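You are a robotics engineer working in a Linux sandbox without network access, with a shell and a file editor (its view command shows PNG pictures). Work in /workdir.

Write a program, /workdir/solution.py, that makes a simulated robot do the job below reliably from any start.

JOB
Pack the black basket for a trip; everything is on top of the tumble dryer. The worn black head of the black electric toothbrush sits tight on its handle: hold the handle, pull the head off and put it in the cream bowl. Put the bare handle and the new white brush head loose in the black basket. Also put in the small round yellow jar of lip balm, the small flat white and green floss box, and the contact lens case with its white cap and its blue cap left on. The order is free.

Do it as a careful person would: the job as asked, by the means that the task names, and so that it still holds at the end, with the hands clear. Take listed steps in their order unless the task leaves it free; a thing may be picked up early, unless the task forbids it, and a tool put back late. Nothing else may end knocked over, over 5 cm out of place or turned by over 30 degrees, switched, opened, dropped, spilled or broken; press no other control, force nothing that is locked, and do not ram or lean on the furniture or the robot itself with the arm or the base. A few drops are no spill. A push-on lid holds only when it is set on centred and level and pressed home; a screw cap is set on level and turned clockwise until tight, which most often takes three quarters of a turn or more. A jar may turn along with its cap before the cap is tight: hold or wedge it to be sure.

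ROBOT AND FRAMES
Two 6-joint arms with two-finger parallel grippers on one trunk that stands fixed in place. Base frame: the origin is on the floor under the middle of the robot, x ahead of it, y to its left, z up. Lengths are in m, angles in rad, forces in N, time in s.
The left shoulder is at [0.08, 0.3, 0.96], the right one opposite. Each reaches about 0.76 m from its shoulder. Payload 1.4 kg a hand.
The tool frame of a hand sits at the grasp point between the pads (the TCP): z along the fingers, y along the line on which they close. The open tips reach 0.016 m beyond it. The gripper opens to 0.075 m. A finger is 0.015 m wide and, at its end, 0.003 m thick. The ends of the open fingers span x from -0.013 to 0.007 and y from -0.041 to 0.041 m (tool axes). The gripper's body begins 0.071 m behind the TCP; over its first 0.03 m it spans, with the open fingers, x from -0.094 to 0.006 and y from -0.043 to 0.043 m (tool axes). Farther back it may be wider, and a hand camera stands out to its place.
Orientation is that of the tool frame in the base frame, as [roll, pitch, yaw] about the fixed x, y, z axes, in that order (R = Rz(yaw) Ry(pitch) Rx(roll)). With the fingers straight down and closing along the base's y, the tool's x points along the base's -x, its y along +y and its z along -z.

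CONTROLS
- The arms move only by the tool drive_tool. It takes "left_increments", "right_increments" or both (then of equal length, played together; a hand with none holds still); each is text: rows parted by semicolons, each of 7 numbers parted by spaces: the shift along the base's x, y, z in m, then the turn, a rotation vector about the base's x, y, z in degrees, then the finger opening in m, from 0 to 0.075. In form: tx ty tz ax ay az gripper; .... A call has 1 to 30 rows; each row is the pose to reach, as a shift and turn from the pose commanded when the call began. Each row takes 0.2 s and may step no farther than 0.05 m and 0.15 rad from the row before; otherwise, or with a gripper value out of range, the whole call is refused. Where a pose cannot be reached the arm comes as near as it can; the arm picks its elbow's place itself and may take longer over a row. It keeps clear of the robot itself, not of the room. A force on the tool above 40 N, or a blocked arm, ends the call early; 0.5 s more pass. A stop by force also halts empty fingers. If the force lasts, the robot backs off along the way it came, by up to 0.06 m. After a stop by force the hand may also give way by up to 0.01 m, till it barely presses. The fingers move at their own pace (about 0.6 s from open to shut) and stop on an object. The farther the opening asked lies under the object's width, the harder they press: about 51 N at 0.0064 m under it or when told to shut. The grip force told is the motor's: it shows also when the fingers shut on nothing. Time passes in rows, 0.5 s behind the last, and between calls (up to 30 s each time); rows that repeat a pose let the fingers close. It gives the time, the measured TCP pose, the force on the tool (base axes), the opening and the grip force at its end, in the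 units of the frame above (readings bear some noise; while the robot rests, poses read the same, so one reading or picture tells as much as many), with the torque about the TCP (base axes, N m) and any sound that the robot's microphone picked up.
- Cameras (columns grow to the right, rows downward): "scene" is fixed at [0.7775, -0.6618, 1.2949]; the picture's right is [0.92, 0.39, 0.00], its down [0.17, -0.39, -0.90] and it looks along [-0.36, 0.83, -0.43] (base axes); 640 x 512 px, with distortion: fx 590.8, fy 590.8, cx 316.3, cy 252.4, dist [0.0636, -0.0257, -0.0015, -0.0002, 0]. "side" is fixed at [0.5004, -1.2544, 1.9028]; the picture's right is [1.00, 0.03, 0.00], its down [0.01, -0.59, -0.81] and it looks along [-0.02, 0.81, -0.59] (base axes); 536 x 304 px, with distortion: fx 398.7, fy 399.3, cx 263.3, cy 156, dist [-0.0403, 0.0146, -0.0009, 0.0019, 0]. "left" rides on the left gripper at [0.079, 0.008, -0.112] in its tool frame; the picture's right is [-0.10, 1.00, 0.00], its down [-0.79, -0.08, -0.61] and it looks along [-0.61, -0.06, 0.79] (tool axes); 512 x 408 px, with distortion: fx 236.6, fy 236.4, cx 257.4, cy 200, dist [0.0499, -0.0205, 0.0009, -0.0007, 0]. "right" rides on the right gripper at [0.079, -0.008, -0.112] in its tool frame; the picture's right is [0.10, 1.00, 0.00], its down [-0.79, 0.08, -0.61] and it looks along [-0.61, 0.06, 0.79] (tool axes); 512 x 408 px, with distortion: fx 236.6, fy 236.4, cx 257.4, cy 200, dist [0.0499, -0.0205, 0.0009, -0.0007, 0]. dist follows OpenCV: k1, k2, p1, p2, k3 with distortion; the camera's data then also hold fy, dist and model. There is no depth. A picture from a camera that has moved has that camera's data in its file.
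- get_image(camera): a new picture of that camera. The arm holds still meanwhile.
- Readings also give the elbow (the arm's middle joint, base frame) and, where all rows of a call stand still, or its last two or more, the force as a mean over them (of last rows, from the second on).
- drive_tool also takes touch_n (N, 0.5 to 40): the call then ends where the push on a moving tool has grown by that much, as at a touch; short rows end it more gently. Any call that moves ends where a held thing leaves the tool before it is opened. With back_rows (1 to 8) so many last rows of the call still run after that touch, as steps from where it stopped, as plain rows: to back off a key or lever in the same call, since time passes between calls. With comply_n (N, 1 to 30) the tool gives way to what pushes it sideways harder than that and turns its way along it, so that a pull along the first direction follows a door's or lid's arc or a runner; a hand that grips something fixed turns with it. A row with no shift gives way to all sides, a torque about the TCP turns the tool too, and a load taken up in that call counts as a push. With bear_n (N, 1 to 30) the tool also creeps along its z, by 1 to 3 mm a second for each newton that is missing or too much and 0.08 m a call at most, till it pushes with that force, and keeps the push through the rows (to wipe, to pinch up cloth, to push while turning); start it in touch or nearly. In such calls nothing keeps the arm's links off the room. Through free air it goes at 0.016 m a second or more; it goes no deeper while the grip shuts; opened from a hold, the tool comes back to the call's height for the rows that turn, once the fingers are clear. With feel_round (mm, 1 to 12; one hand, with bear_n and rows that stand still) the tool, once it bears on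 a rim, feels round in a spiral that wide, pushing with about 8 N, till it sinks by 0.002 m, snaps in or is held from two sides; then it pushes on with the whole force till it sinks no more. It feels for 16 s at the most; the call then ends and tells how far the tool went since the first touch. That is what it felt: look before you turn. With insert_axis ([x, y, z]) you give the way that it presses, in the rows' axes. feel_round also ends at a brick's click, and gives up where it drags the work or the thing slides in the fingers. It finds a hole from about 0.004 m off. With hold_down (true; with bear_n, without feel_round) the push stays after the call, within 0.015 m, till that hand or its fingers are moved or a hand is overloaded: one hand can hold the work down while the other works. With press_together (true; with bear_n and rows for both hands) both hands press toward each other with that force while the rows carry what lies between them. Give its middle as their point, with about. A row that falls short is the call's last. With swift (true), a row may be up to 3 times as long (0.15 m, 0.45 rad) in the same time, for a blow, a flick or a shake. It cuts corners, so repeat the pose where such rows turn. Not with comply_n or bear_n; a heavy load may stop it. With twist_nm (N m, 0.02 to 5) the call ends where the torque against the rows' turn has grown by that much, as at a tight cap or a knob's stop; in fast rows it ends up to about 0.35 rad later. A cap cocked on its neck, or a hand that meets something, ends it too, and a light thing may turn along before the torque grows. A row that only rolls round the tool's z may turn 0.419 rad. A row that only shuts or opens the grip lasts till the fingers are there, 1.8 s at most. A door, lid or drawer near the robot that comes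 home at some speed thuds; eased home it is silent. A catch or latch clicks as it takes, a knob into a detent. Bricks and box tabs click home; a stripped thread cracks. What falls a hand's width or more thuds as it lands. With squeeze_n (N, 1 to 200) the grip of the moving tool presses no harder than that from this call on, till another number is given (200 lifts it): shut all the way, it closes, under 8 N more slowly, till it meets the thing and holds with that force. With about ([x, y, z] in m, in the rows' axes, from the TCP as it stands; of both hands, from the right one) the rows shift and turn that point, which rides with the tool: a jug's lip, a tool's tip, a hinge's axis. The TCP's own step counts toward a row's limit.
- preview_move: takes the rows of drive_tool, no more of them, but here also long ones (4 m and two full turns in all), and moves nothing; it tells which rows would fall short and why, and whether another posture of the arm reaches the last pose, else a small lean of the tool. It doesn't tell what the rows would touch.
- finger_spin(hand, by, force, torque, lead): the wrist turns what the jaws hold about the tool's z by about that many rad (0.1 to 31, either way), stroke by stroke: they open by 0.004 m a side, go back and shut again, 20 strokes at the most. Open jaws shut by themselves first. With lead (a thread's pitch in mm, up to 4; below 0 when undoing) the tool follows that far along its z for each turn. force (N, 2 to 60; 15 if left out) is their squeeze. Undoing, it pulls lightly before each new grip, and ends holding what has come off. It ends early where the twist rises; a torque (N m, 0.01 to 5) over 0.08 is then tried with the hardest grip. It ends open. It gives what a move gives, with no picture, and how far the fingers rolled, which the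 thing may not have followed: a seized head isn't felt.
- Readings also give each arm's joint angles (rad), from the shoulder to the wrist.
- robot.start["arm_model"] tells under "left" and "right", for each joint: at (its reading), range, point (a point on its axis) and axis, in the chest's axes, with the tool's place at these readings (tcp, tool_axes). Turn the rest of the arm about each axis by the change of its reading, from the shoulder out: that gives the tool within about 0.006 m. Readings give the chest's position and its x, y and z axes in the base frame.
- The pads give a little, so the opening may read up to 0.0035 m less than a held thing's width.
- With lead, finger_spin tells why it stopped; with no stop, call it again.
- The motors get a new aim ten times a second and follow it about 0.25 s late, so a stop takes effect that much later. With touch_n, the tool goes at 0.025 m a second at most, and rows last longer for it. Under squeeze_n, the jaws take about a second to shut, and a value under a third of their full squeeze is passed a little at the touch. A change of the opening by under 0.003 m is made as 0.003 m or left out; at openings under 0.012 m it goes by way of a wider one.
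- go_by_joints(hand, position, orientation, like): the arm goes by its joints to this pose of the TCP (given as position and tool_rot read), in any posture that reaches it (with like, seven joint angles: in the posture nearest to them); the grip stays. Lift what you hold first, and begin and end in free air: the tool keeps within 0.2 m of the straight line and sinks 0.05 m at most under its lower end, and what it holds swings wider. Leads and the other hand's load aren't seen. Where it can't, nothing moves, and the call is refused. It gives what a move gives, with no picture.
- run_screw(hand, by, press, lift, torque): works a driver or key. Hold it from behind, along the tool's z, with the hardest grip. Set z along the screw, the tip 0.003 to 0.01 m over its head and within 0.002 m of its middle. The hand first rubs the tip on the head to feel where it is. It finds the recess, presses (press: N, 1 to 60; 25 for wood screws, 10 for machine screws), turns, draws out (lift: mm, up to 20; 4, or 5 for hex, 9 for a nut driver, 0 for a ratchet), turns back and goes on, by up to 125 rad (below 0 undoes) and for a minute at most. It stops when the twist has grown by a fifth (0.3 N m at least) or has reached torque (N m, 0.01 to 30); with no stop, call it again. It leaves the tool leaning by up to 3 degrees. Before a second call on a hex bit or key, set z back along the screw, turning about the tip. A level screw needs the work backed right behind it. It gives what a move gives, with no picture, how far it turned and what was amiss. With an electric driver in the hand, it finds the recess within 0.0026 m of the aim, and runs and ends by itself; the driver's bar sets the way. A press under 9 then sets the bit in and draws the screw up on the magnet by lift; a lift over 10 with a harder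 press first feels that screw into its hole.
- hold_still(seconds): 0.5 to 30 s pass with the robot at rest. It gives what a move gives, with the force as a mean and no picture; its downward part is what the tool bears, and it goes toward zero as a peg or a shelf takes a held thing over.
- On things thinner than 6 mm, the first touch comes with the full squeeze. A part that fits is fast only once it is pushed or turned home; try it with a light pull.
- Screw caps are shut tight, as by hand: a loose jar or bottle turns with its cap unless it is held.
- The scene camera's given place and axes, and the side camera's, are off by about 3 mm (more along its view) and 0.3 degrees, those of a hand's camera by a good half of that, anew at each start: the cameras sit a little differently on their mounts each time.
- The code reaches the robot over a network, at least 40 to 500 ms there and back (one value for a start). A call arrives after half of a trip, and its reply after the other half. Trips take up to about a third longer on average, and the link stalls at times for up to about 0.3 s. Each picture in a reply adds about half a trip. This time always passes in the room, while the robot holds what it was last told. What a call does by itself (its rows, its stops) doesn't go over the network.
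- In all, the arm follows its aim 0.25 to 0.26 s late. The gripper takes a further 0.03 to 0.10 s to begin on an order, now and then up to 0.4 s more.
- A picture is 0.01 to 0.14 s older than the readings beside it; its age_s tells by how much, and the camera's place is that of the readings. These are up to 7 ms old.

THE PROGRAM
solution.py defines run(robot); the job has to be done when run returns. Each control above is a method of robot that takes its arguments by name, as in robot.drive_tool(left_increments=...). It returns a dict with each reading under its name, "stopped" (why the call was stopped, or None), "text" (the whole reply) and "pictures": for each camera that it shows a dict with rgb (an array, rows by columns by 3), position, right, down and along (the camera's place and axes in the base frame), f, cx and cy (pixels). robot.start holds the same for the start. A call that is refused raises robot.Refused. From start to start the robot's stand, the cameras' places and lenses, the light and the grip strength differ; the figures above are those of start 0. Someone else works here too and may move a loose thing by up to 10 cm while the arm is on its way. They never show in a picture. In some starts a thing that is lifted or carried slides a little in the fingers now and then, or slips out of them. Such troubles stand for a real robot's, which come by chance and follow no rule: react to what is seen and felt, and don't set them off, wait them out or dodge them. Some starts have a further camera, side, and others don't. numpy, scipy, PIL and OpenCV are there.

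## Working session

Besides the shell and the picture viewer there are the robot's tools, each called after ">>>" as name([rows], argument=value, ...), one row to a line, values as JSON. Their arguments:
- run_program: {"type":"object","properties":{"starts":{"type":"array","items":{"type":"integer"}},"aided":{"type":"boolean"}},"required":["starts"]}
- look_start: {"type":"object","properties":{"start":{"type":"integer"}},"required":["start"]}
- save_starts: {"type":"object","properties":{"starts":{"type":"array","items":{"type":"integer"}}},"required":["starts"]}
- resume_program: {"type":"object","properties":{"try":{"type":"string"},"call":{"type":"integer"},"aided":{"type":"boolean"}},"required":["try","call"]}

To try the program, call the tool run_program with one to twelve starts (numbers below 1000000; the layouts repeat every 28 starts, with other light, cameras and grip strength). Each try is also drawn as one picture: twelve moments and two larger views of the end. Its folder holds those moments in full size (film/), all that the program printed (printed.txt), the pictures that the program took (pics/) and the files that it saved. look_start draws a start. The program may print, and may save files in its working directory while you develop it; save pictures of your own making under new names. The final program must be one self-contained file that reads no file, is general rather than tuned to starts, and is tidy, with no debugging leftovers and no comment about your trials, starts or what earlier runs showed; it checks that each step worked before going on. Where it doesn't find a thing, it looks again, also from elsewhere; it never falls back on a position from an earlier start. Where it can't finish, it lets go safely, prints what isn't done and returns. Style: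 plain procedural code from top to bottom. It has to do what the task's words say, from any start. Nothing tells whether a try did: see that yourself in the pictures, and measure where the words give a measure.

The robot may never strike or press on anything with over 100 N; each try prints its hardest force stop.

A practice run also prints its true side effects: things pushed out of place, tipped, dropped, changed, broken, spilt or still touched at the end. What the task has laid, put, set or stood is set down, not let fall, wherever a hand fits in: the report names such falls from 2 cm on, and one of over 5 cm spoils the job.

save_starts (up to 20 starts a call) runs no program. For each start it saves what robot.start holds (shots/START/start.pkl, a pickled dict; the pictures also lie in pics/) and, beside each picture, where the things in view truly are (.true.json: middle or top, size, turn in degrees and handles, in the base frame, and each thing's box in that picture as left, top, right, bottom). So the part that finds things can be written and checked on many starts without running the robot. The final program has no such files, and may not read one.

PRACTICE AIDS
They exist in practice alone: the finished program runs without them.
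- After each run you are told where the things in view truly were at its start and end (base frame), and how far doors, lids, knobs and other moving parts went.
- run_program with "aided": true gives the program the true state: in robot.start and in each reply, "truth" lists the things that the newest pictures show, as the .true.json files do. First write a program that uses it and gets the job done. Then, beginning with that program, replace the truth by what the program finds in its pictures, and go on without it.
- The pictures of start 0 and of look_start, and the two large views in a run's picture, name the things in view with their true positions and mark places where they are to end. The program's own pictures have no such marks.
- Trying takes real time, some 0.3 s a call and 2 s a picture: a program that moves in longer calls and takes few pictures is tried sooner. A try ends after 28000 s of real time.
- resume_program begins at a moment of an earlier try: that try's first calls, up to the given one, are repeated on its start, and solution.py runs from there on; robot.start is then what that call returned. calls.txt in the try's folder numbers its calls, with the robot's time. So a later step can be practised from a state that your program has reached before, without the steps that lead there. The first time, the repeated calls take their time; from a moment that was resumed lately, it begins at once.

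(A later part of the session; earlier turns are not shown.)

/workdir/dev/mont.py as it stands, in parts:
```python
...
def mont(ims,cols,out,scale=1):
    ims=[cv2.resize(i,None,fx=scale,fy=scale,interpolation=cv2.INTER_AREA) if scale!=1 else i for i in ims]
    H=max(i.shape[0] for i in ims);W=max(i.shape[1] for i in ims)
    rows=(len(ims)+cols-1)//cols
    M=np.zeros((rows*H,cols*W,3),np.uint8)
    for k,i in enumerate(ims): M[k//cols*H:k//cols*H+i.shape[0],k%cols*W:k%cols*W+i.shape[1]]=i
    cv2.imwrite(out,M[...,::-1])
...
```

```bash
cd /workdir && ls && cat src/1_geometry.py
```

```text
dev
pics
runs
shots
solution.py
src
start0
"""Pack the black basket and put the toothbrush's worn head in the cream bowl.

Things are found by fitting their outlines to the hand cameras' pictures. The
basket's outline also tells how far each arm's joints lie from their readings.
Poses are 4 x 4 matrices in the base frame; lengths are in m, angles in rad.
"""
import cv2
import numpy as np
from scipy.spatial.transform import Rotation

HANDS = ("left", "right")
DEG = np.pi / 180
JOINTS = [0, 1, 3, 4, 5, 6]
APPLIANCE_HEIGHT = 0.85
WORK_X = (0.28, 0.82)
WORK_Y = (-0.42, 0.50)
FULL_OPEN = 0.075

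state = {}


# ---------------------------------------------------------------- geometry

def shift(x=0.0, y=0.0, z=0.0):
    x, y, z = np.broadcast_arrays(x, y, z)
    pose = np.tile(np.eye(4), x.shape + (1, 1))
    pose[..., :3, 3] = np.stack([x, y, z], -1)
    return pose


def turn(axis, angle):
    angle = np.asarray(angle, float)
    i, j = {"x": (1, 2), "y": (2, 0), "z": (0, 1)}[axis]
    pose = np.tile(np.eye(4), angle.shape + (1, 1))
    pose[..., i, i] = pose[..., j, j] = np.cos(angle)
    pose[..., j, i] = np.sin(angle)
    pose[..., i, j] = -np.sin(angle)
    return pose


def twist(values):
    """The pose for a shift and a rotation vector."""
    pose = shift(*values[:3])
    pose[:3, :3] = cv2.Rodrigues(np.array(values[3:6], float))[0]
    return pose


def difference(start, end):
    """Shift and rotation vector, in base axes, from one pose to another."""
    spin = Rotation.from_matrix(end[:3, :3] @ start[:3, :3].T).as_rotvec()
    return np.r_[end[:3, 3] - start[:3, 3], spin]


def displaced(pose, values):
    """The pose shifted, and turned about its own origin, in base axes."""
    result = twist(np.r_[0, 0, 0, values[3:6]]) @ pose
    result[:3, 3] = pose[:3, 3] + values[:3]
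    return result


def inv(pose):
    return np.linalg.inv(pose)


def moved(pose, points):
    return points @ np.swapaxes(pose[..., :3, :3], -1, -2) + pose[..., None, :3, 3]


def heading(pose):
    return np.arctan2(pose[..., 1, 0], pose[..., 0, 0])


def pointing(yaw, pitch, roll=0.0):
    """Fingers down, leaning ahead by pitch, rolled sideways, then turned by yaw."""
    return turn("z", yaw) @ turn("x", roll) @ turn("y", np.pi - np.asarray(pitch))


def combinations(*ranges):
    return [axis.ravel() for axis in np.meshgrid(*ranges, indexing="ij")]


def span(low, high, step):
    return np.arange(low, high + step / 2, step)


# ---------------------------------------------------------------- the things

def slab(half_length, half_width, corner, z, x=0.0):
    """Points round a level rectangle with rounded corners."""
    points = []
    for quarter, (sx, sy) in enumerate([(1, 1), (-1, 1), (-1, -1), (1, -1)]):
        for angle in (quarter + np.linspace(0, 1, 7)) * np.pi / 2:
            points.append([x + sx * (half_length - corner) + corner * np.cos(angle),
                           sy * (half_width - corner) + corner * np.sin(angle), z])
    return np.array(points)


def upright(profile, x=0.0):
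    """Points of a round upright body, from pairs of height and radius."""
    return np.concatenate([slab(radius, radius, radius, z, x) for z, radius in profile])


def lying(profile, z, x=0.0):
    """Points of a round body that lies along x, from pairs of place and radius."""
    return upright(profile)[:, [2, 0, 1]] + [x, 0, z]


def in_layers(lower, upper, count):
    return np.concatenate([lower + share * (upper - lower) for share in np.linspace(0, 1, count)])


HANDLE_AXIS = 0.015
HEAD_AXIS = 0.006
HEAD_ON_HANDLE = -0.116
HANDLE = [(-0.075, 0.0056), (-0.0706, 0.0118), (-0.045, 0.0137), (-0.01, 0.0135), (0.02, 0.0131),
          (0.0724, 0.012), (0.0754, 0.009)]
STEM = [(-0.029, 0.0031), (-0.005, 0.0041), (0.018, 0.005), (0.041, 0.006)]
TIP = [(-0.040, 0.002), (-0.038, 0.0047), (-0.034, 0.006), (-0.030, 0.0047), (-0.028, 0.002)]

# parts: convex bodies with their colours; anchor: a point in the part that the colour mark
# picks out; size: half length, half width, corner radius, height, taper; period: the turn
# after which the thing looks the same; grips: place along x, closing direction, width.
THINGS = {
    "basket": dict(
        parts=[("black", in_layers(slab(0.0847, 0.040, 0.003, 0), slab(0.0943, 0.049, 0.005, 0.09), 2))],
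        mark="jet", anchor=(0, 0, 0.045), size=(0.0945, 0.0495, 0.006, 0.09, 0.0095), period=180),
    "bowl": dict(
        parts=[("cream", upright([(0, 0.032), (0.022, 0.0423), (0.046, 0.0478)]))],
        mark="cream", anchor=(0, 0, 0.03), size=(0.048, 0.048, 0.048, 0.046, 0.014), period=0),
    "mug": dict(
        parts=[("teal", upright([(0, 0.0302), (0.096, 0.0338)]))],
        mark="teal", anchor=(0, 0, 0.05), size=(0.036, 0.036, 0.036, 0.097, 0), period=0),
    "lip balm": dict(
        parts=[("yellow", upright([(0.001, 0.0175), (0.026, 0.0175)]))],
        mark="yellow", anchor=(0, 0, 0.014), size=(0.018, 0.018, 0.018, 0.026, 0), period=0,
        grips=[(0.0, yaw * DEG, 0.036) for yaw in range(0, 360, 10)]),
    "lens case": dict(
        parts=[("blue", upright([(0.005, 0.015), (0.016, 0.015)], 0.016)),
               ("white", upright([(0.011, 0.015), (0.016, 0.015)], -0.016))],
        mark="blue", anchor=(0.016, 0, 0.014), size=(0.031, 0.015, 0.015, 0.016, 0), period=360,
        grips=[(0.0, 0.0, 0.028), (0.0, np.pi, 0.028)]),
    "floss": dict(
        parts=[("green", in_layers(slab(0.0045, 0.021, 0.003, 0.002, 0.020),
                                   slab(0.0045, 0.021, 0.003, 0.0135, 0.020), 2)),
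               ("white", in_layers(slab(0.020, 0.0205, 0.004, 0.003, -0.0045),
                                   slab(0.020, 0.0205, 0.004, 0.0145, -0.0045), 2))],
        mark="green", anchor=(0.021, 0, 0.014), size=(0.025, 0.021, 0.004, 0.016, 0), period=360,
        grips=[(-0.003, 0.0, 0.042), (-0.003, np.pi, 0.042),
               (0.0, np.pi / 2, 0.05), (0.0, -np.pi / 2, 0.05)]),
    "new head": dict(
        parts=[("white", lying([(place, radius - 0.0004) for place, radius in STEM], HEAD_AXIS))],
        mark="mint", anchor=(-0.034, 0, HEAD_AXIS), size=(0.041, 0.008, 0.006, 0.013, 0), period=360,
        grips=[(0.008, 0.0, 0.0095), (0.008, np.pi, 0.0095)]),
    "worn head": dict(
        parts=[("black", lying(STEM, HEAD_AXIS)), ("black", lying(TIP, HEAD_AXIS))],
        mark="black", anchor=(0.02, 0, HEAD_AXIS), size=(0.041, 0.008, 0.006, 0.013, 0), period=360,
        grips=[(0.008, 0.0, 0.0095), (0.008, np.pi, 0.0095)]),
    "handle": dict(
        parts=[("black", lying(HANDLE, HANDLE_AXIS))],
        mark="black", anchor=(0, 0, HANDLE_AXIS), size=(0.076, 0.014, 0.006, 0.028, 0), period=360,
        grips=[(0.015, np.pi, 0.027), (-0.015, 0.0, 0.027)]),
    "toothbrush": dict(
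        parts=[("black", lying(HANDLE, HANDLE_AXIS)),
               ("black", lying(STEM, HANDLE_AXIS, HEAD_ON_HANDLE)),
               ("black", lying(TIP, HANDLE_AXIS, HEAD_ON_HANDLE))],
        mark="black", anchor=(-0.04, 0, HANDLE_AXIS), size=(0.117, 0.014, 0.006, 0.028, 0), middle=-0.041,
        period=360, grips=[(-0.095, 0.0, 0.0105)]),
}


# ---------------------------------------------------------------- the arms

def forward(hand, angles):
    """The tool's pose at these joint angles."""
    model = state["arms"][hand]
    pose = state["chest"]
    for joint, angle in zip(JOINTS, angles):
        axis, point = np.array(model["axis"][joint]), np.array(model["point"][joint])
        spin = twist(np.r_[point, axis / np.linalg.norm(axis) * (angle - model["at"][joint])])
        pose = pose @ spin @ shift(*-point)
    tool = shift(*model["tcp"])
    tool[:3, :3] = Rotation.from_matrix(np.transpose(model["tool_axes"])).as_matrix()
    return pose @ tool


def posture(hand, poses):
    """Heading, shoulder, elbow and wrist angles of the linkage, and its stretch (1 is straight)."""
    model = state["arms"][hand]
    point, axis = np.array(model["point"]), np.array(model["axis"])
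    upper, fore = np.linalg.norm(point[3] - point[1]), np.linalg.norm(point[4] - point[3])
    crossing = point[6] + axis[6] * ((point[5] - point[6]) @ axis[6])
    local = inv(state["chest"]) @ poses
    wrist = moved(local, (np.array(model["tool_axes"]) @ (crossing - model["tcp"]))[None])[..., 0, :]
    yaw = np.arctan2(wrist[..., 1] - point[0, 1], wrist[..., 0] - point[0, 0])
    axes = turn("z", -yaw) @ local
    lean = np.arctan2(axes[..., 0, 2], -axes[..., 2, 2])
    side = np.arcsin(np.clip(axes[..., 1, 2], -1, 1))
    rest = turn("x", -side) @ turn("y", lean) @ axes
    roll = np.arctan2(-rest[..., 0, 1], rest[..., 1, 1])
    link = np.linalg.norm(crossing - point[4])
    out = (np.linalg.norm(wrist[..., :2] - point[0, :2], axis=-1)
           - np.linalg.norm(point[1, :2] - point[0, :2]) - link * np.sin(lean))
    up = wrist[..., 2] - point[1, 2] + link * np.cos(lean)
    reach = np.hypot(out, up)
    elbow = np.arccos(np.clip((reach ** 2 - upper ** 2 - fore ** 2) / (2 * upper * fore), -1, 1))
    shoulder = np.arctan2(out, up) - np.arctan2(fore * np.sin(elbow), upper + fore * np.cos(elbow))
    angles = np.stack([yaw, shoulder, elbow, np.pi - lean - shoulder - elbow, side, roll], -1)
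    return angles, reach / (upper + fore)


def inverse(hand, poses):
    """Joint angles for tool poses, and how much room the arm has left there (below 0: none)."""
    model = state["arms"][hand]
    axis, limits = np.array(model["axis"]), np.array(model["range"])[JOINTS]
    home = np.array(model["at"])[JOINTS]
    signs = np.sign([axis[0, 2], axis[1, 1], axis[3, 1], axis[4, 1], axis[5, 0], axis[6, 2]])
    linkage, stretch = posture(hand, poses)
    angles = home + signs * (linkage - posture(hand, forward(hand, home))[0])
    read = angles - joint_errors(hand)
    room = np.minimum(read - limits[:, 0], limits[:, 1] - read).min(-1) - 0.06
    return angles, np.minimum(room, (0.982 - stretch) * 5)


def arm_slice(hand):
    return slice(0, 6) if hand == "left" else slice(6, 12)


def joint_errors(hand):
    return state["estimate"][arm_slice(hand)]


def read_pose(hand):
    pose = shift(*state["reading"][hand + "_position"])
    pose[:3, :3] = Rotation.from_euler("xyz", state["reading"][hand + "_tool_rot"]).as_matrix()
    return pose


def read_angles(hand):
    return np.array(state["reading"][hand + "_joint angles"])[JOINTS]


def correction(hand, angles, errors):
    """Takes a pose that rides on the hand from where it is read to where it is."""
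    return forward(hand, angles + errors) @ inv(forward(hand, angles))


def tool_pose(hand):
    return correction(hand, read_angles(hand), joint_errors(hand)) @ read_pose(hand)


def finger_gap(hand):
    return state["reading"][hand + "_finger_gap"]


def top():
    """Height of the dryer's top."""
    return state["estimate"][12]


def on_top(x, y, yaw):
    return shift(x, y, top()) @ turn("z", yaw)


def begin(robot):
    """Sets up what is known at the start.

    The estimate holds six joint errors for each arm, the top's height and the basket's x, y and yaw.
    """
    start = robot.start
    chest = shift(*start["chest position"])
    chest[:3, :3] = np.transpose(start["chest axes"])
    state.clear()
    state.update(robot=robot, reading=start, arms=start["arm_model"], chest=chest,
                 estimate=np.r_[np.zeros(12), APPLIANCE_HEIGHT, 0, 0, 0],
                 spread=np.diag(np.r_[np.zeros(12), 0.004, 1, 1, 1] ** 2),
                 places={}, held={}, packed={}, commanded={}, gaps={})
    for hand in HANDS:
        angles = read_angles(hand)
        tool = forward(hand, angles)
        lever = np.transpose([difference(tool, forward(hand, angles + 1e-4 * unit))[:3] / 1e-4
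                              for unit in np.eye(6)])
        certainty = np.eye(6) / (3.5 * DEG) ** 2 + lever.T @ lever / 0.004 ** 2
        state["spread"][arm_slice(hand), arm_slice(hand)] = inv(certainty)
        state["commanded"][hand] = read_pose(hand)
        state["gaps"][hand] = FULL_OPEN
```

```bash
cd /workdir && cat src/2_vision.py && cat dev/lib.py dev/t1.py dev/mont.py
```

```text
# ---------------------------------------------------------------- seeing

COLOURS = ("black", "white", "yellow", "blue", "green", "teal", "cream")
FINGER_TIP = np.array([(0.009, 0, 0.013), (0.009, 0.002, 0.013), (-0.001, 0, 0.013),
                       (0.009, 0.008, -0.019), (-0.03, 0, -0.019), (0.009, 0, -0.019)])
FINGER_ROOT = np.array([(0.009, 0.008, -0.019), (-0.03, 0, -0.019), (0.009, 0, -0.019),
                        (0.009, 0.024, -0.053), (0.008, 0.024, -0.072), (0.008, 0, -0.072),
                        (-0.06, 0, -0.045), (-0.06, 0.024, -0.075)])
PALM = np.array(combinations([-0.094, 0.009], [-0.05, 0.05], [-0.064, -0.13])).T
WRIST = np.array(combinations([-0.13, -0.01], [-0.04, 0.04], [-0.1, -0.28])).T
STALK = np.array(combinations([-0.02, 0.097], [-0.02, 0.02], [-0.095, -0.13])).T


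def hand_bodies(gap):
    fingers = [(body + [0, gap / 2, 0]) * [1, side, 1] for body in (FINGER_TIP, FINGER_ROOT) for side in (-1, 1)]
    return fingers + [PALM]


def pixels(view, points):
    """Where points, given in the camera's frame, lie in the picture."""
    lens = view["lens"]
    k1, k2, p1, p2, k3 = lens["dist"]
    depth = np.maximum(points[..., 2], 1e-3)
    x, y = np.clip(points[..., 0] / depth, -6, 6), np.clip(points[..., 1] / depth, -6, 6)
    r2 = np.minimum(x * x + y * y, 2.2)
    radial = 1 + r2 * (k1 + r2 * (k2 + r2 * k3))
    return np.stack([lens["f"] * (x * radial + 2 * p1 * x * y + p2 * (r2 + 2 * x * x)) + lens["cx"],
                     lens["fy"] * (y * radial + p1 * (r2 + 2 * y * y) + 2 * p2 * x * y) + lens["cy"]], -1)


def ahead(points):
    """The corners of a convex body, cut off just before the camera."""
    front, back = points[points[:, 2] >= 0.02], points[points[:, 2] < 0.02]
    share = (front[:, None, 2:] - 0.02) / (front[:, None, 2:] - back[None, :, 2:])
    return np.concatenate([front, (front[:, None] + share * (back[None] - front[:, None])).reshape(-1, 3)])


def footprint(view, bodies, pose, margin):
    """The pixels that convex bodies at this pose cover."""
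    mask = np.zeros(view["shape"], np.uint8)
    for body in bodies:
        points = ahead(moved(inv(view["camera"]) @ pose, body))
        if len(points) > 2:
            corners = np.round(pixels(view, points)).astype(np.int32)
            cv2.fillConvexPoly(mask, cv2.convexHull(corners), 1)
    return cv2.dilate(mask, cv2.getStructuringElement(cv2.MORPH_ELLIPSE, (2 * margin + 1,) * 2)) > 0


def sample(image, spots):
    """Values of a picture between its pixels; NaN outside it."""
    flat = spots.reshape(-1, 2).astype(np.float32)
    padded = np.pad(flat, ((0, 1024 - len(flat) % 1024), (0, 0))).reshape(-1, 1024, 2)
    values = cv2.remap(image, padded, None, cv2.INTER_LINEAR, borderValue=np.nan)
    return values.ravel()[:len(flat)].reshape(spots.shape[:-1])


def make_view(camera, picture):
    """Turns a picture into colour maps that do not depend on the light, with the hands masked out."""
    read = shift(*picture["position"])
    read[:3, :3] = Rotation.from_matrix(np.transpose([picture[key] for key in ("right", "down", "along")])).as_matrix()
    rgb = cv2.GaussianBlur(np.asarray(picture["rgb"], np.float32), (0, 0), 0.7)
    view = dict(name=camera, lens=picture, shape=rgb.shape[:2], read=read, camera=read)
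    if camera in HANDS:
        view["camera"] = correction(camera, read_angles(camera), joint_errors(camera)) @ read
    hidden = np.zeros(view["shape"], bool)
    for hand in HANDS:
        bodies = hand_bodies(finger_gap(hand)) + ([] if hand == camera else [WRIST, STALK])
        hidden |= footprint(view, bodies, tool_pose(hand), 4 if hand == camera else 7)
    grey = rgb.mean(2)
    white = np.percentile(grey[~hidden], 80)
    surface = rgb[~hidden & (grey > 0.55 * white) & (rgb.max(2) < 248)]
    tint = np.median(surface / surface.mean(1, keepdims=True), 0) if len(surface) > 200 else np.ones(3)
    red, green, blue = np.moveaxis(rgb / tint.astype(np.float32), 2, 0)
    level = 0.5 * cv2.GaussianBlur(grey, (0, 0), 4) + 0.2 * white
    light = grey / white
    view["colours"] = dict(
        black=-np.log(np.minimum(light, 0.7) + 0.05) / 0.5,
        white=np.log(np.maximum(light, 0.15)) / 0.05,
        yellow=(red - blue) / level / 0.25,
        blue=(blue - red) / level / 0.25,
        green=(green - red) / level / 0.12,
        teal=((green + blue) / 2 - red) / level / 0.07,
        cream=cv2.GaussianBlur(red - blue, (0, 0), 0.8) / level / 0.045)
    smooth = cv2.GaussianBlur(rgb / tint.astype(np.float32), (0, 0), 0.8)
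    red, green, blue = np.moveaxis(smooth / (smooth.mean(2, keepdims=True) + 0.05 * white), 2, 0)
    view["marks"] = dict(
        jet=light < 0.26,
        black=light < 0.45,
        yellow=(red - blue > 0.4) & (green - blue > 0.2),
        blue=(blue - red > 0.6) & (blue - green > 0.35),
        green=(green - red > 0.25) & (green > blue - 0.03),
        teal=(green - red > 0.1) & (blue - red > 0.1) & (np.abs(blue - green) < 0.15),
        mint=(green - red > 0.045) & (green - blue > 0.015) & (light > 0.3),
        cream=(red - blue > 0.06) & (red - blue < 0.45) & (light > 0.3))
    view["light"] = light
    view["hidden"] = hidden
    return view


def colour_maps(view, name, hidden):
    return {colour: np.where(hidden, np.nan, view["colours"][colour]).astype(np.float32)
            for colour, _ in THINGS[name]["parts"]}


def outline(view, name, relative, spacing):
    """Points along a thing's outline (in its own frame), with outward normals in the picture and colours."""
    hulls = []
    for colour, body in THINGS[name]["parts"]:
        points = ahead(moved(relative, body))
        if len(points) > 2:
            flat = points[:, :2] / points[:, 2:] * view["lens"]["f"]
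            order = cv2.convexHull(flat.astype(np.float32), returnPoints=False)[:, 0]
            edges = np.roll(flat[order], -1, 0) - flat[order]
            lengths = np.linalg.norm(edges, axis=1) + 1e-9
            hulls.append((colour, points[order], flat[order], lengths, edges[:, ::-1] * [1, -1] / lengths[:, None]))
    spots, normals, colours = [np.zeros((0, 3))], [np.zeros((0, 2))], []
    for index, (colour, points, flat, lengths, outward) in enumerate(hulls):
        ends = np.r_[0, np.cumsum(lengths)]
        along = np.arange(spacing / 2, ends[-1], spacing)
        edge = np.searchsorted(ends, along) - 1
        share = ((along - ends[edge]) / lengths[edge])[:, None]
        first, second = points[edge], np.roll(points, -1, 0)[edge]
        share = share / second[:, 2:] / (share / second[:, 2:] + (1 - share) / first[:, 2:])
        spot = first + share * (second - first)
        seen = spot[:, :2] / spot[:, 2:] * view["lens"]["f"]
        keep = np.abs(seen).max(1) < 0.8 * view["shape"][1]
        for other, (_, _, corners, _, sides) in enumerate(hulls):
            if other != index:
                keep &= (seen @ sides.T - (corners * sides).sum(1)).max(1) > 1
        spots.append(spot[keep])
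        normals.append(outward[edge][keep])
        colours += [colour] * keep.sum()
    return moved(inv(relative), np.concatenate(spots)), np.concatenate(normals), np.array(colours, str)


def match_edges(view, maps, name, relative, reach):
    """For each outline point, the strongest edge of its colour within reach pixels (NaN if none)."""
    points, normals, colours = outline(view, name, relative, 3)
    spots = pixels(view, moved(relative, points))
    steps = span(-reach - 1.5, reach + 1.5, 0.5)
    profiles = np.full((len(points), len(steps)), np.nan)
    for colour, image in maps.items():
        mine = colours == colour
        profiles[mine] = sample(image, spots[mine, None] + normals[mine, None] * steps[:, None])
    drops = profiles[:, :-4] - profiles[:, 4:]
    visible = np.isfinite(drops[:, drops.shape[1] // 2])
    drops = np.nan_to_num(drops, nan=-1)
    peaks = (drops[:, 1:-1] >= drops[:, :-2]) & (drops[:, 1:-1] >= drops[:, 2:]) & (drops[:, 2:] > 0) & (drops[:, :-2] > 0)
    nearness = 1 - 0.4 * np.abs(steps[3:-3]) / reach
    best = (drops[:, 1:-1] * peaks * nearness).argmax(1)
    before, peak, after = (drops[np.arange(len(best)), best + k] for k in range(3))
    offset = steps[3:-3][best] + 0.25 * (before - after) / np.minimum(before - 2 * peak + after, -1e-6)
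    offset[~visible | (peak < 0.35) | ~peaks[np.arange(len(best)), best]] = np.nan
    return points, normals, colours, spots + normals * offset[:, None], visible


def fit_outline(view, maps, name, relative_of, prior, spread, start, reaches):
    """Fits the values that relative_of turns into the thing's pose in the camera's frame.

    Gives the values, their spread, the share of the visible outline that lies on edges and the
    share of the outline that is visible. One more value takes up the swelling by blur.
    """
    prior, values = np.r_[prior, 0.3], np.r_[start, 0.3]
    certainty = np.diag(np.r_[np.zeros(len(start)), 1 / 0.5 ** 2])
    certainty[:-1, :-1] = inv(spread)
    for reach in reaches:
        points, normals, colours, edges, visible = match_edges(view, maps, name, relative_of(values[:-1]), reach)
        found = np.isfinite(edges[:, 0])

        def misses(guess):
            spots = pixels(view, moved(relative_of(guess[:-1]), points[found]))
            return ((spots - edges[found]) * normals[found]).sum(1) - guess[-1]

        miss = misses(values)
        slopes = np.transpose([(misses(values + 1e-5 * unit) - miss) / 1e-5 for unit in np.eye(len(values))])
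        for _ in range(4):
            weights = 0.3 / (1 + (miss / max(0.8, reach / 3)) ** 2)
            normal = slopes.T @ (weights[:, None] * slopes) + certainty
            step = np.linalg.solve(normal, slopes.T @ (weights * miss) + certainty @ (values - prior))
            values, miss = values - step, miss - slopes @ step
    good = np.zeros(len(found), bool)
    good[found] = np.abs(miss) < np.where(colours[found] == "white", 2.5, 1.6)
    shares = [good[colours == colour].sum() / max(6, visible[colours == colour].sum()) for colour in maps]
    return values[:-1], inv(normal)[:-1, :-1], float(np.mean(shares)), visible.sum() / max(len(visible), 1)


def guesses(view, maps, name, hidden, near):
    """The most likely x, y and yaw of a thing that rests on the top, best first."""
    thing = THINGS[name]
    step = 0.008 if thing["size"][3] > 0.04 else 0.003
    anchor = np.array(thing["anchor"], float)
    xs, ys = span(*WORK_X, step), span(*WORK_Y, step)
    grid = np.transpose(combinations(xs, ys, [top() + anchor[2]]))
    mark = (view["marks"][thing["mark"]] & ~hidden).astype(np.float32)
    seeds = sample(mark, pixels(view, moved(inv(view["camera"]), grid))) > 0.5
    if thing["mark"] == "mint":
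        seeds = cv2.dilate(seeds.reshape(len(xs), -1).astype(np.uint8), np.ones((5, 5), np.uint8)).ravel() > 0
    if near is not None:
        seeds &= np.linalg.norm(grid - moved(near, anchor[None]), axis=1) < 0.03
    grid = grid[seeds]
    cells = np.unique(np.floor(grid[:, :2] / 0.06), axis=0, return_inverse=True)[1].ravel()
    yaws = np.arange(0, max(thing["period"], 1), 20) * DEG
    if near is not None and thing["period"]:
        yaws = heading(near) + np.array([-20, 0, 20]) * DEG
    fine = np.array([-8, -4, 0, 4, 8] if thing["period"] else [0]) * DEG
    results = []
    for cell in np.unique(cells):
        spots = grid[cells == cell]
        for yaw in yaws:
            relative = inv(view["camera"]) @ shift(*spots.mean(0)) @ turn("z", yaw) @ shift(*-anchor)
            extent = view["lens"]["f"] * thing["size"][0] / max(relative[2, 3], 0.05)
            points, normals, colours = outline(view, name, relative, max(extent / 9, 2))
            if len(points) < 12:
                continue
            outward = np.c_[normals, np.zeros(len(normals))] @ relative[:3, :3] * step
            x, spin = combinations(np.arange(len(spots)), yaw + fine)
            poses = shift(*spots[x].T) @ turn("z", spin) @ shift(*-anchor)
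            relatives = (inv(view["camera"]) @ poses).astype(np.float32)
            scores = 0
            for colour, image in maps.items():
                mine = colours == colour
                inner, outer = (sample(image, pixels(view, moved(relatives, probes.astype(np.float32))))
                                for probes in (points[mine] - outward[mine], points[mine] + outward[mine]))
                scores = scores + np.nan_to_num(np.clip(inner - outer, -1, 1), nan=0.2).sum(1) / max(mine.sum(), 1)
            best = scores.argmax()
            results.append((scores[best] / len(maps), *poses[best, :2, 3], spin[best]))
    chosen = []
    for score, *place in sorted(results, reverse=True):
        distinct = all(np.abs(np.subtract(place, other) / [0.01, 0.01, 0.3]).max() > 1 for other in chosen)
        if score > 0.25 and distinct and len(chosen) < 4:
            chosen.append(np.array(place))
    return chosen


def out_of_sight(view, name):
    """Pixels that tell nothing about a thing on the top: the hands, their loads and the basket."""
    hidden = view["hidden"].copy()
    for hand, (load, grip) in state["held"].items():
        hidden |= footprint(view, [body for _, body in THINGS[load]["parts"]], tool_pose(hand) @ grip, 8)
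    if name != "basket" and "basket" in state["places"]:
        hidden |= footprint(view, [THINGS["basket"]["parts"][0][1]], state["places"]["basket"], 3)
    return hidden


def spot(view, name, near=None):
    """The pose of a thing that rests on the top, or None if this picture does not show it there."""
    hidden = out_of_sight(view, name)
    maps = colour_maps(view, name, hidden)
    to_camera = inv(view["camera"])
    spread = np.diag([0.006, 0.006, 0.15 if THINGS[name]["period"] else 1e-3]) ** 2
    starts = guesses(view, maps, name, hidden, near)
    if near is not None:
        starts.insert(0, np.r_[near[:2, 3], heading(near)])
    best, best_score = None, 0
    for start in starts:
        place, _, quality, visible = fit_outline(view, maps, name, lambda values: to_camera @ on_top(*values),
                                                 start, spread, start, (7, 5, 4, 3, 3))
        score = quality * (0.8 + 0.2 * visible)
        state.setdefault("trace", []).append((name, place, quality, visible))  #D
        if quality > 0.6 and visible > (0.6 if near is None else 0.35) and score > best_score + 0.02:
            best, best_score = on_top(*place), score
    return best


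def forget_basket():
    """Lets the next picture set the basket's place anew."""
    state["spread"][13:, :] = state["spread"][:, 13:] = 0
    state["spread"][13:, 13:] = np.diag([0.05, 0.05, 0.5]) ** 2


def sight_basket(view):
    """Updates the basket's place and the joint errors from the basket's outline; tells if it showed."""
    hand = view["name"]
    hidden = out_of_sight(view, "basket")
    maps = colour_maps(view, "basket", hidden)
    angles, tool = read_angles(hand), read_pose(hand)
    lens_on_tool = inv(tool) @ view["read"]

    def relative_of(values):
        camera = correction(hand, angles, values[arm_slice(hand)]) @ tool @ twist(values[16:]) @ lens_on_tool
        return inv(camera) @ shift(*values[13:15], values[12]) @ turn("z", values[15])

    def attempt(place, loose, reaches):
        prior = np.r_[state["estimate"][:13], place, np.zeros(6)]
        spread = np.diag(np.r_[np.zeros(16), [0.0013] * 3, [0.004] * 3] ** 2)
        spread[:16, :16] = state["spread"]
        if loose:
            spread[13:16, :] = spread[:, 13:16] = 0
            spread[13:16, 13:16] = np.diag([0.05, 0.05, 0.5]) ** 2
        values, after, quality, visible = fit_outline(view, maps, "basket", relative_of, prior, spread, prior, reaches)
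        surprise = (values - prior) @ np.linalg.solve(spread, values - prior)
        state.setdefault("trace", []).append(("basket", values[13:16], quality, visible, surprise, loose))  #D
        if quality < 0.65 or visible < (0.4 if loose else 0.25) or surprise > 35:
            return False
        state["estimate"], state["spread"] = values[:16], after[:16, :16]
        state["places"]["basket"] = on_top(*values[13:16])
        view["camera"] = correction(hand, angles, joint_errors(hand)) @ view["read"]
        view["basket"] = state["places"]["basket"] @ inv(relative_of(values))
        return True

    unsure = np.sqrt(np.trace(state["spread"][arm_slice(hand), arm_slice(hand)])) > 4.5 * DEG
    wide = (24, 16, 12, 8, 5, 3, 3)
    if "basket" in state["places"] and attempt(state["estimate"][13:], False, wide if unsure else wide[3:]):
        return True
    return any(attempt(place, True, wide) for place in guesses(view, maps, "basket", hidden, None)[:2])


import glob,types,pickle,numpy as np,cv2,sys,time
src=''.join(open(f).read() for f in sorted(glob.glob('/workdir/src/[0-9]_*.py')))
open('/workdir/dev/_all.py','w').write(src)
sys.path.insert(0,'/workdir/dev')
import _all as S
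from mont import mont
def truth_poses(truth):
    t={x['name']:x for x in truth};o={}
    def put(n,k,dy):
        if k in t and 'centre' in t[k]: o[n]=(t[k]['centre'][0],t[k]['centre'][1],np.radians(t[k]['yaw']+dy),t[k]['centre'][2])
    put('basket','black brush basket',0);put('bowl','lather bowl',0);put('mug','tooth mug',0);put('lip balm','lip balm jar',0);put('floss','sealed floss box',90);put('toothbrush','electric toothbrush',90);put('new head','new brush head',180);put('worn head','worn brush head',90)
    if 'white lens case cap' in t and 'blue lens case cap' in t:
        a,b=np.array(t['white lens case cap']['centre']),np.array(t['blue lens case cap']['centre']);o['lens case']=(*(a+b)[:2]/2,np.arctan2(*(b-a)[1::-1]),(a+b)[2]/2)
    return o
def show(view,poses,k=1.5,g=.7,col=(255,0,0)):
    im=cv2.resize((255*(view['lens']['rgb']/255.)**g).astype(np.uint8),None,fx=k,fy=k,interpolation=cv2.INTER_CUBIC)
    for n,T in poses:
        rel=S.inv(view['camera'])@T;p,_,_=S.outline(view,n,rel,3)
        for u in (S.pixels(view,S.moved(rel,p))+.5)*k: cv2.circle(im,(int(u[0]),int(u[1])),1,col,-1)
    return im
from lib import *
np.set_printoptions(suppress=True,linewidth=160)
for run in ['004_start1','004_start3','004_start5','004_start6']:
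    st,log=pickle.load(open(f'/workdir/runs/{run}/log.pkl','rb'))
    S.begin(types.SimpleNamespace(start=st));T=truth_poses(st['truth'])
    if run[-1]=='1':
        for h in S.HANDS:
            q=S.read_angles(h)+np.random.randn(6)*.4;print('ik',abs(S.inverse(h,S.forward(h,q))[0]-q).max())
    b=T['toothbrush'];T['mug']=(b[0]+.194,b[1]-.32,0)
    for i in (2,3,4,5,6,7,10,11,12,13):
        h,im,r=log[i];S.state['reading']=r;S.state['trace']=[]
        t0=time.time();v=S.make_view(h,im['pictures'][h]);ok=S.sight_basket(v);tr=S.state['trace'][-1]
        o=f"{i}{h[0]} B{int(ok)} q{tr[2]:.2f} v{tr[3]:.1f} s{tr[4]:.0f} "
        for n in (['toothbrush','floss','bowl'] if h=='left' else ['lip balm','lens case','new head','mug']):
            S.state['trace']=[];P=S.spot(v,n);q=max([(t[2],t[3]) for t in S.state['trace']]+[(0,0)])
            o+=f"|{n[:4]} {q[0]:.2f}/{q[1]:.1f} "
            if P is not None: o+=f"{(P[0,3]-T[n][0])*1e3:.0f},{(P[1,3]-T[n][1])*1e3:.0f}"+(f",{(np.degrees(S.heading(P)-T[n][2])+180)%360-180:.0f} " if S.THINGS[n]['period'] else ' ')
        print(o,f"{time.time()-t0:.1f}s")
    print(run,np.degrees(S.state['estimate'][:12]).round(1),S.state['estimate'][12:].round(4))
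import pickle,numpy as np,cv2,sys
def mont(ims,cols,out,scale=1):
    ims=[cv2.resize(i,None,fx=scale,fy=scale,interpolation=cv2.INTER_AREA) if scale!=1 else i for i in ims]
    H=max(i.shape[0] for i in ims);W=max(i.shape[1] for i in ims)
    rows=(len(ims)+cols-1)//cols
    M=np.zeros((rows*H,cols*W,3),np.uint8)
    for k,i in enumerate(ims): M[k//cols*H:k//cols*H+i.shape[0],k%cols*W:k%cols*W+i.shape[1]]=i
    cv2.imwrite(out,M[...,::-1])
if __name__=='__main__':
    for b in range(0,36,9):
        ims=[]
        for s in range(b,b+9):
            im=pickle.load(open(f'shots/{s}/start.pkl','rb'))['pictures']['scene']['rgb'].copy()
            cv2.putText(im,str(s),(5,25),0,0.9,(255,255,0),2);ims.append(im)
        mont(ims,3,f'dev/m{b}.png')
```

```bash
cd /workdir && cat solution.py && ls runs && cat dev/geo.py
```

```text
import numpy as np, pickle, time
from scipy.spatial.transform import Rotation as Rot
def rv(v): return Rot.from_rotvec(v).as_matrix()
DOWN=np.diag([-1.,1,-1])
def ori(yaw,pitch,side=0):
    return rv([0,0,np.radians(yaw)])@rv([np.radians(side),0,0])@rv([0,-np.radians(pitch),0])@DOWN
def run(robot):
    S=[robot.start]; log=[]
    cmd={h:(np.array(S[0][h+'_position']),Rot.from_euler('xyz',S[0][h+'_tool_rot']).as_matrix()) for h in('left','right')}
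    def move(T,gap=0.075,step=0.035,**kw):
        n=1
        for h,(p,R) in T.items():
            d=np.array(p)-cmd[h][0]; w=Rot.from_matrix(R@cmd[h][1].T).as_rotvec()
            n=max(n,int(np.ceil(max(np.linalg.norm(d)/step,np.linalg.norm(w)/0.12))))
        for h,(p,R) in T.items():
            d=np.array(p)-cmd[h][0]; w=np.degrees(Rot.from_matrix(R@cmd[h][1].T).as_rotvec())
            kw[h+'_increments']=';'.join(' '.join('%.5f'%v for v in [*(d*min(k,n)/n),*(w*min(k,n)/n),gap]) for k in range(1,n+2))
            cmd[h]=(np.array(p),R)
        r=robot.drive_tool(**kw); S[0]=r
        for h in T:
            R=Rot.from_euler('xyz',r[h+'_tool_rot']).as_matrix()
            print(h,np.round(cmd[h][0],3),np.round((r[h+'_position']-cmd[h][0])*1000,1),np.round(np.degrees(Rot.from_matrix(R@cmd[h][1].T).as_rotvec()),1),r[h+'_contact_force'],r['stopped'],r['time'])
        return r
    def snap(c):
        r=robot.get_image(camera=c); log.append((c,r,S[0]))
    t={x['name']:x for x in robot.start['truth']}
    b=np.array(t['electric toothbrush']['centre'])-[.026,.14,0];b[2]=0.85
    move({'left':([.40,.3,.98],ori(0,5)),'right':([.40,-.3,.98],ori(0,5))})
    snap('left');snap('right')
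    P=lambda x,y,z:b+[x,y,z]
    for l,r in [((P(-.10,.22,.17),ori(-15,15)),(P(-.1,-.17,.17),ori(15,20))),
                ((P(-.05,.18,.17),ori(-30,25)),(P(-.03,-.17,.17),ori(25,30))),
                ((P(-.05,.20,.12),ori(-45,20)),(P(-.05,-.14,.12),ori(50,25))),
                ((P(.0,.20,.12),ori(-10,22)),(P(.02,-.15,.12),ori(10,27))),
                ((P(-.02,.17,.07),ori(0,15)),(P(-.02,-.14,.07),ori(10,20))),
                ((P(-.1,.17,.06),ori(-25,15)),(P(.04,-.2,.05),ori(10,20))),
                ((P(-.08,.2,.12),ori(20,15)),(P(-.06,-.15,.12),ori(-20,20))),
                ((P(-.16,.16,.14),ori(-30,5)),(P(-.16,-.14,.14),ori(30,5))),
                ]:
        move({'left':l,'right':r}); snap('left');snap('right')
    move({'left':(P(-.1,.24,.06),ori(0,15)),'right':(P(-.1,-.2,.06),ori(0,15))},gap=0.03);snap('left');snap('right')
    for h,y in(('left',.24),('right',-.2)):
        for tn in (4,):
            r=move({h:(P(-.1,y,-.005),ori(0,15))},gap=0.03,step=0.005,touch_n=tn)
            print('TOUCH',r[h+'_position'],r['text'][:300] if h=='left' else '')
            snap(h)
            cmd[h]=(np.array(r[h+'_position']),cmd[h][1])
            r=move({h:(cmd[h][0],ori(0,15))},gap=0.03)
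            for i in range(3): r=move({h:(cmd[h][0]-[0,0,.003],ori(0,15))},gap=0.03)
            r=move({h:(P(-.1,y,.06),ori(0,15))},gap=0.0);snap(h)
    pickle.dump((robot.start,log),open('log.pkl','wb'))
003_start0
003_start2
004_start1
004_start3
004_start5
004_start6
import numpy as np,cv2,pickle
from scipy.spatial.transform import Rotation as Rot
def rv(v): return Rot.from_rotvec(v).as_matrix()
def camR(c):
    M=np.array([c['right'],c['down'],c['along']],float).T
    u,_,vt=np.linalg.svd(M); return u@vt
def proj(c,P,pose=None):
    p,R=pose if pose is not None else (np.array(c['position']),camR(c))
    X=(np.asarray(P,float)-p)@R; z=np.maximum(X[...,2],1e-3); x=X[...,0]/z;y=X[...,1]/z
    k1,k2,p1,p2,k3=c['dist'];r2=x*x+y*y;r2c=np.minimum(r2,2.2);d=1+k1*r2c+k2*r2c**2+k3*r2c**3
    return np.stack([c['f']*(x*d+2*p1*x*y+p2*(r2+2*x*x))+c['cx'],c['fy']*(y*d+p1*(r2+2*y*y)+2*p2*x*y)+c['cy']],-1)
def circ(c,r,n=40):
    a=np.linspace(0,2*np.pi,n); return np.array(c)+r*np.stack([np.cos(a),np.sin(a),0*a],1)
def rect(c,l,w,n=8):
    q=np.array([[1,1,0],[-1,1,0],[-1,-1,0],[1,-1,0],[1,1,0]])*[l/2,w/2,0]+c
    return np.concatenate([np.linspace(q[i],q[i+1],n) for i in range(4)])
def wires(b):
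    b=np.array([b[0],b[1],0.85]);W=[]
    W+=[rect(b+[0,0,.09],.19,.1),rect(b,.17,.08)]
    W+=[circ(b+[.06,-.11,z],.018) for z in(0,.026)]
    W+=[circ(b+[x,-.12,.016],.015) for x in(-.046,-.014)]
    W+=[rect(b+[-.01,.24,z],.05,.042) for z in(0,.016)]
    W+=[circ(b+[.12,.24,.046],.048),circ(b+[.22,-.18,.096],.038)]
    W+=[np.linspace(b+[-.132,.14,.015],b+[.101,.14,.016],10),rect(b+[.026,.14,.016],.15,.028)]
    return W
def draw(c,W,pose=None,k=2,g=0.7):
    im=cv2.resize((255*(c['rgb']/255.)**g).astype(np.uint8),None,fx=k,fy=k,interpolation=cv2.INTER_CUBIC)
    for w in W:
        u=(proj(c,w,pose)+.5)*k-.5
        cv2.polylines(im,[np.round(np.clip(u,-5000,5000)*16).astype(np.int32)],False,(255,0,0),1,cv2.LINE_AA,4)
    return im
```

View /workdir/start0/pics/000_scene.png

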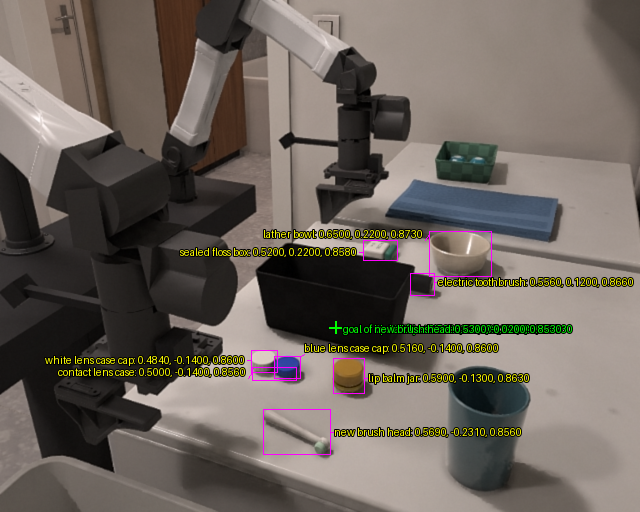

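```bash
cd /workdir && cat > dev/v1.py <<'E'
from lib import *
ims=[]
for run in ['004_start3','004_start5','004_start6']:
    st,log=pickle.load(open(f'/workdir/runs/{run}/log.pkl','rb'))
    for i in (4,10,11):
        h,im,r=log[i];ims.append(im['pictures'][h]['rgb'])
mont(ims,3,'/workdir/dev/v.png')
E
cd dev && python v1.py
```

```text
(no output)
```

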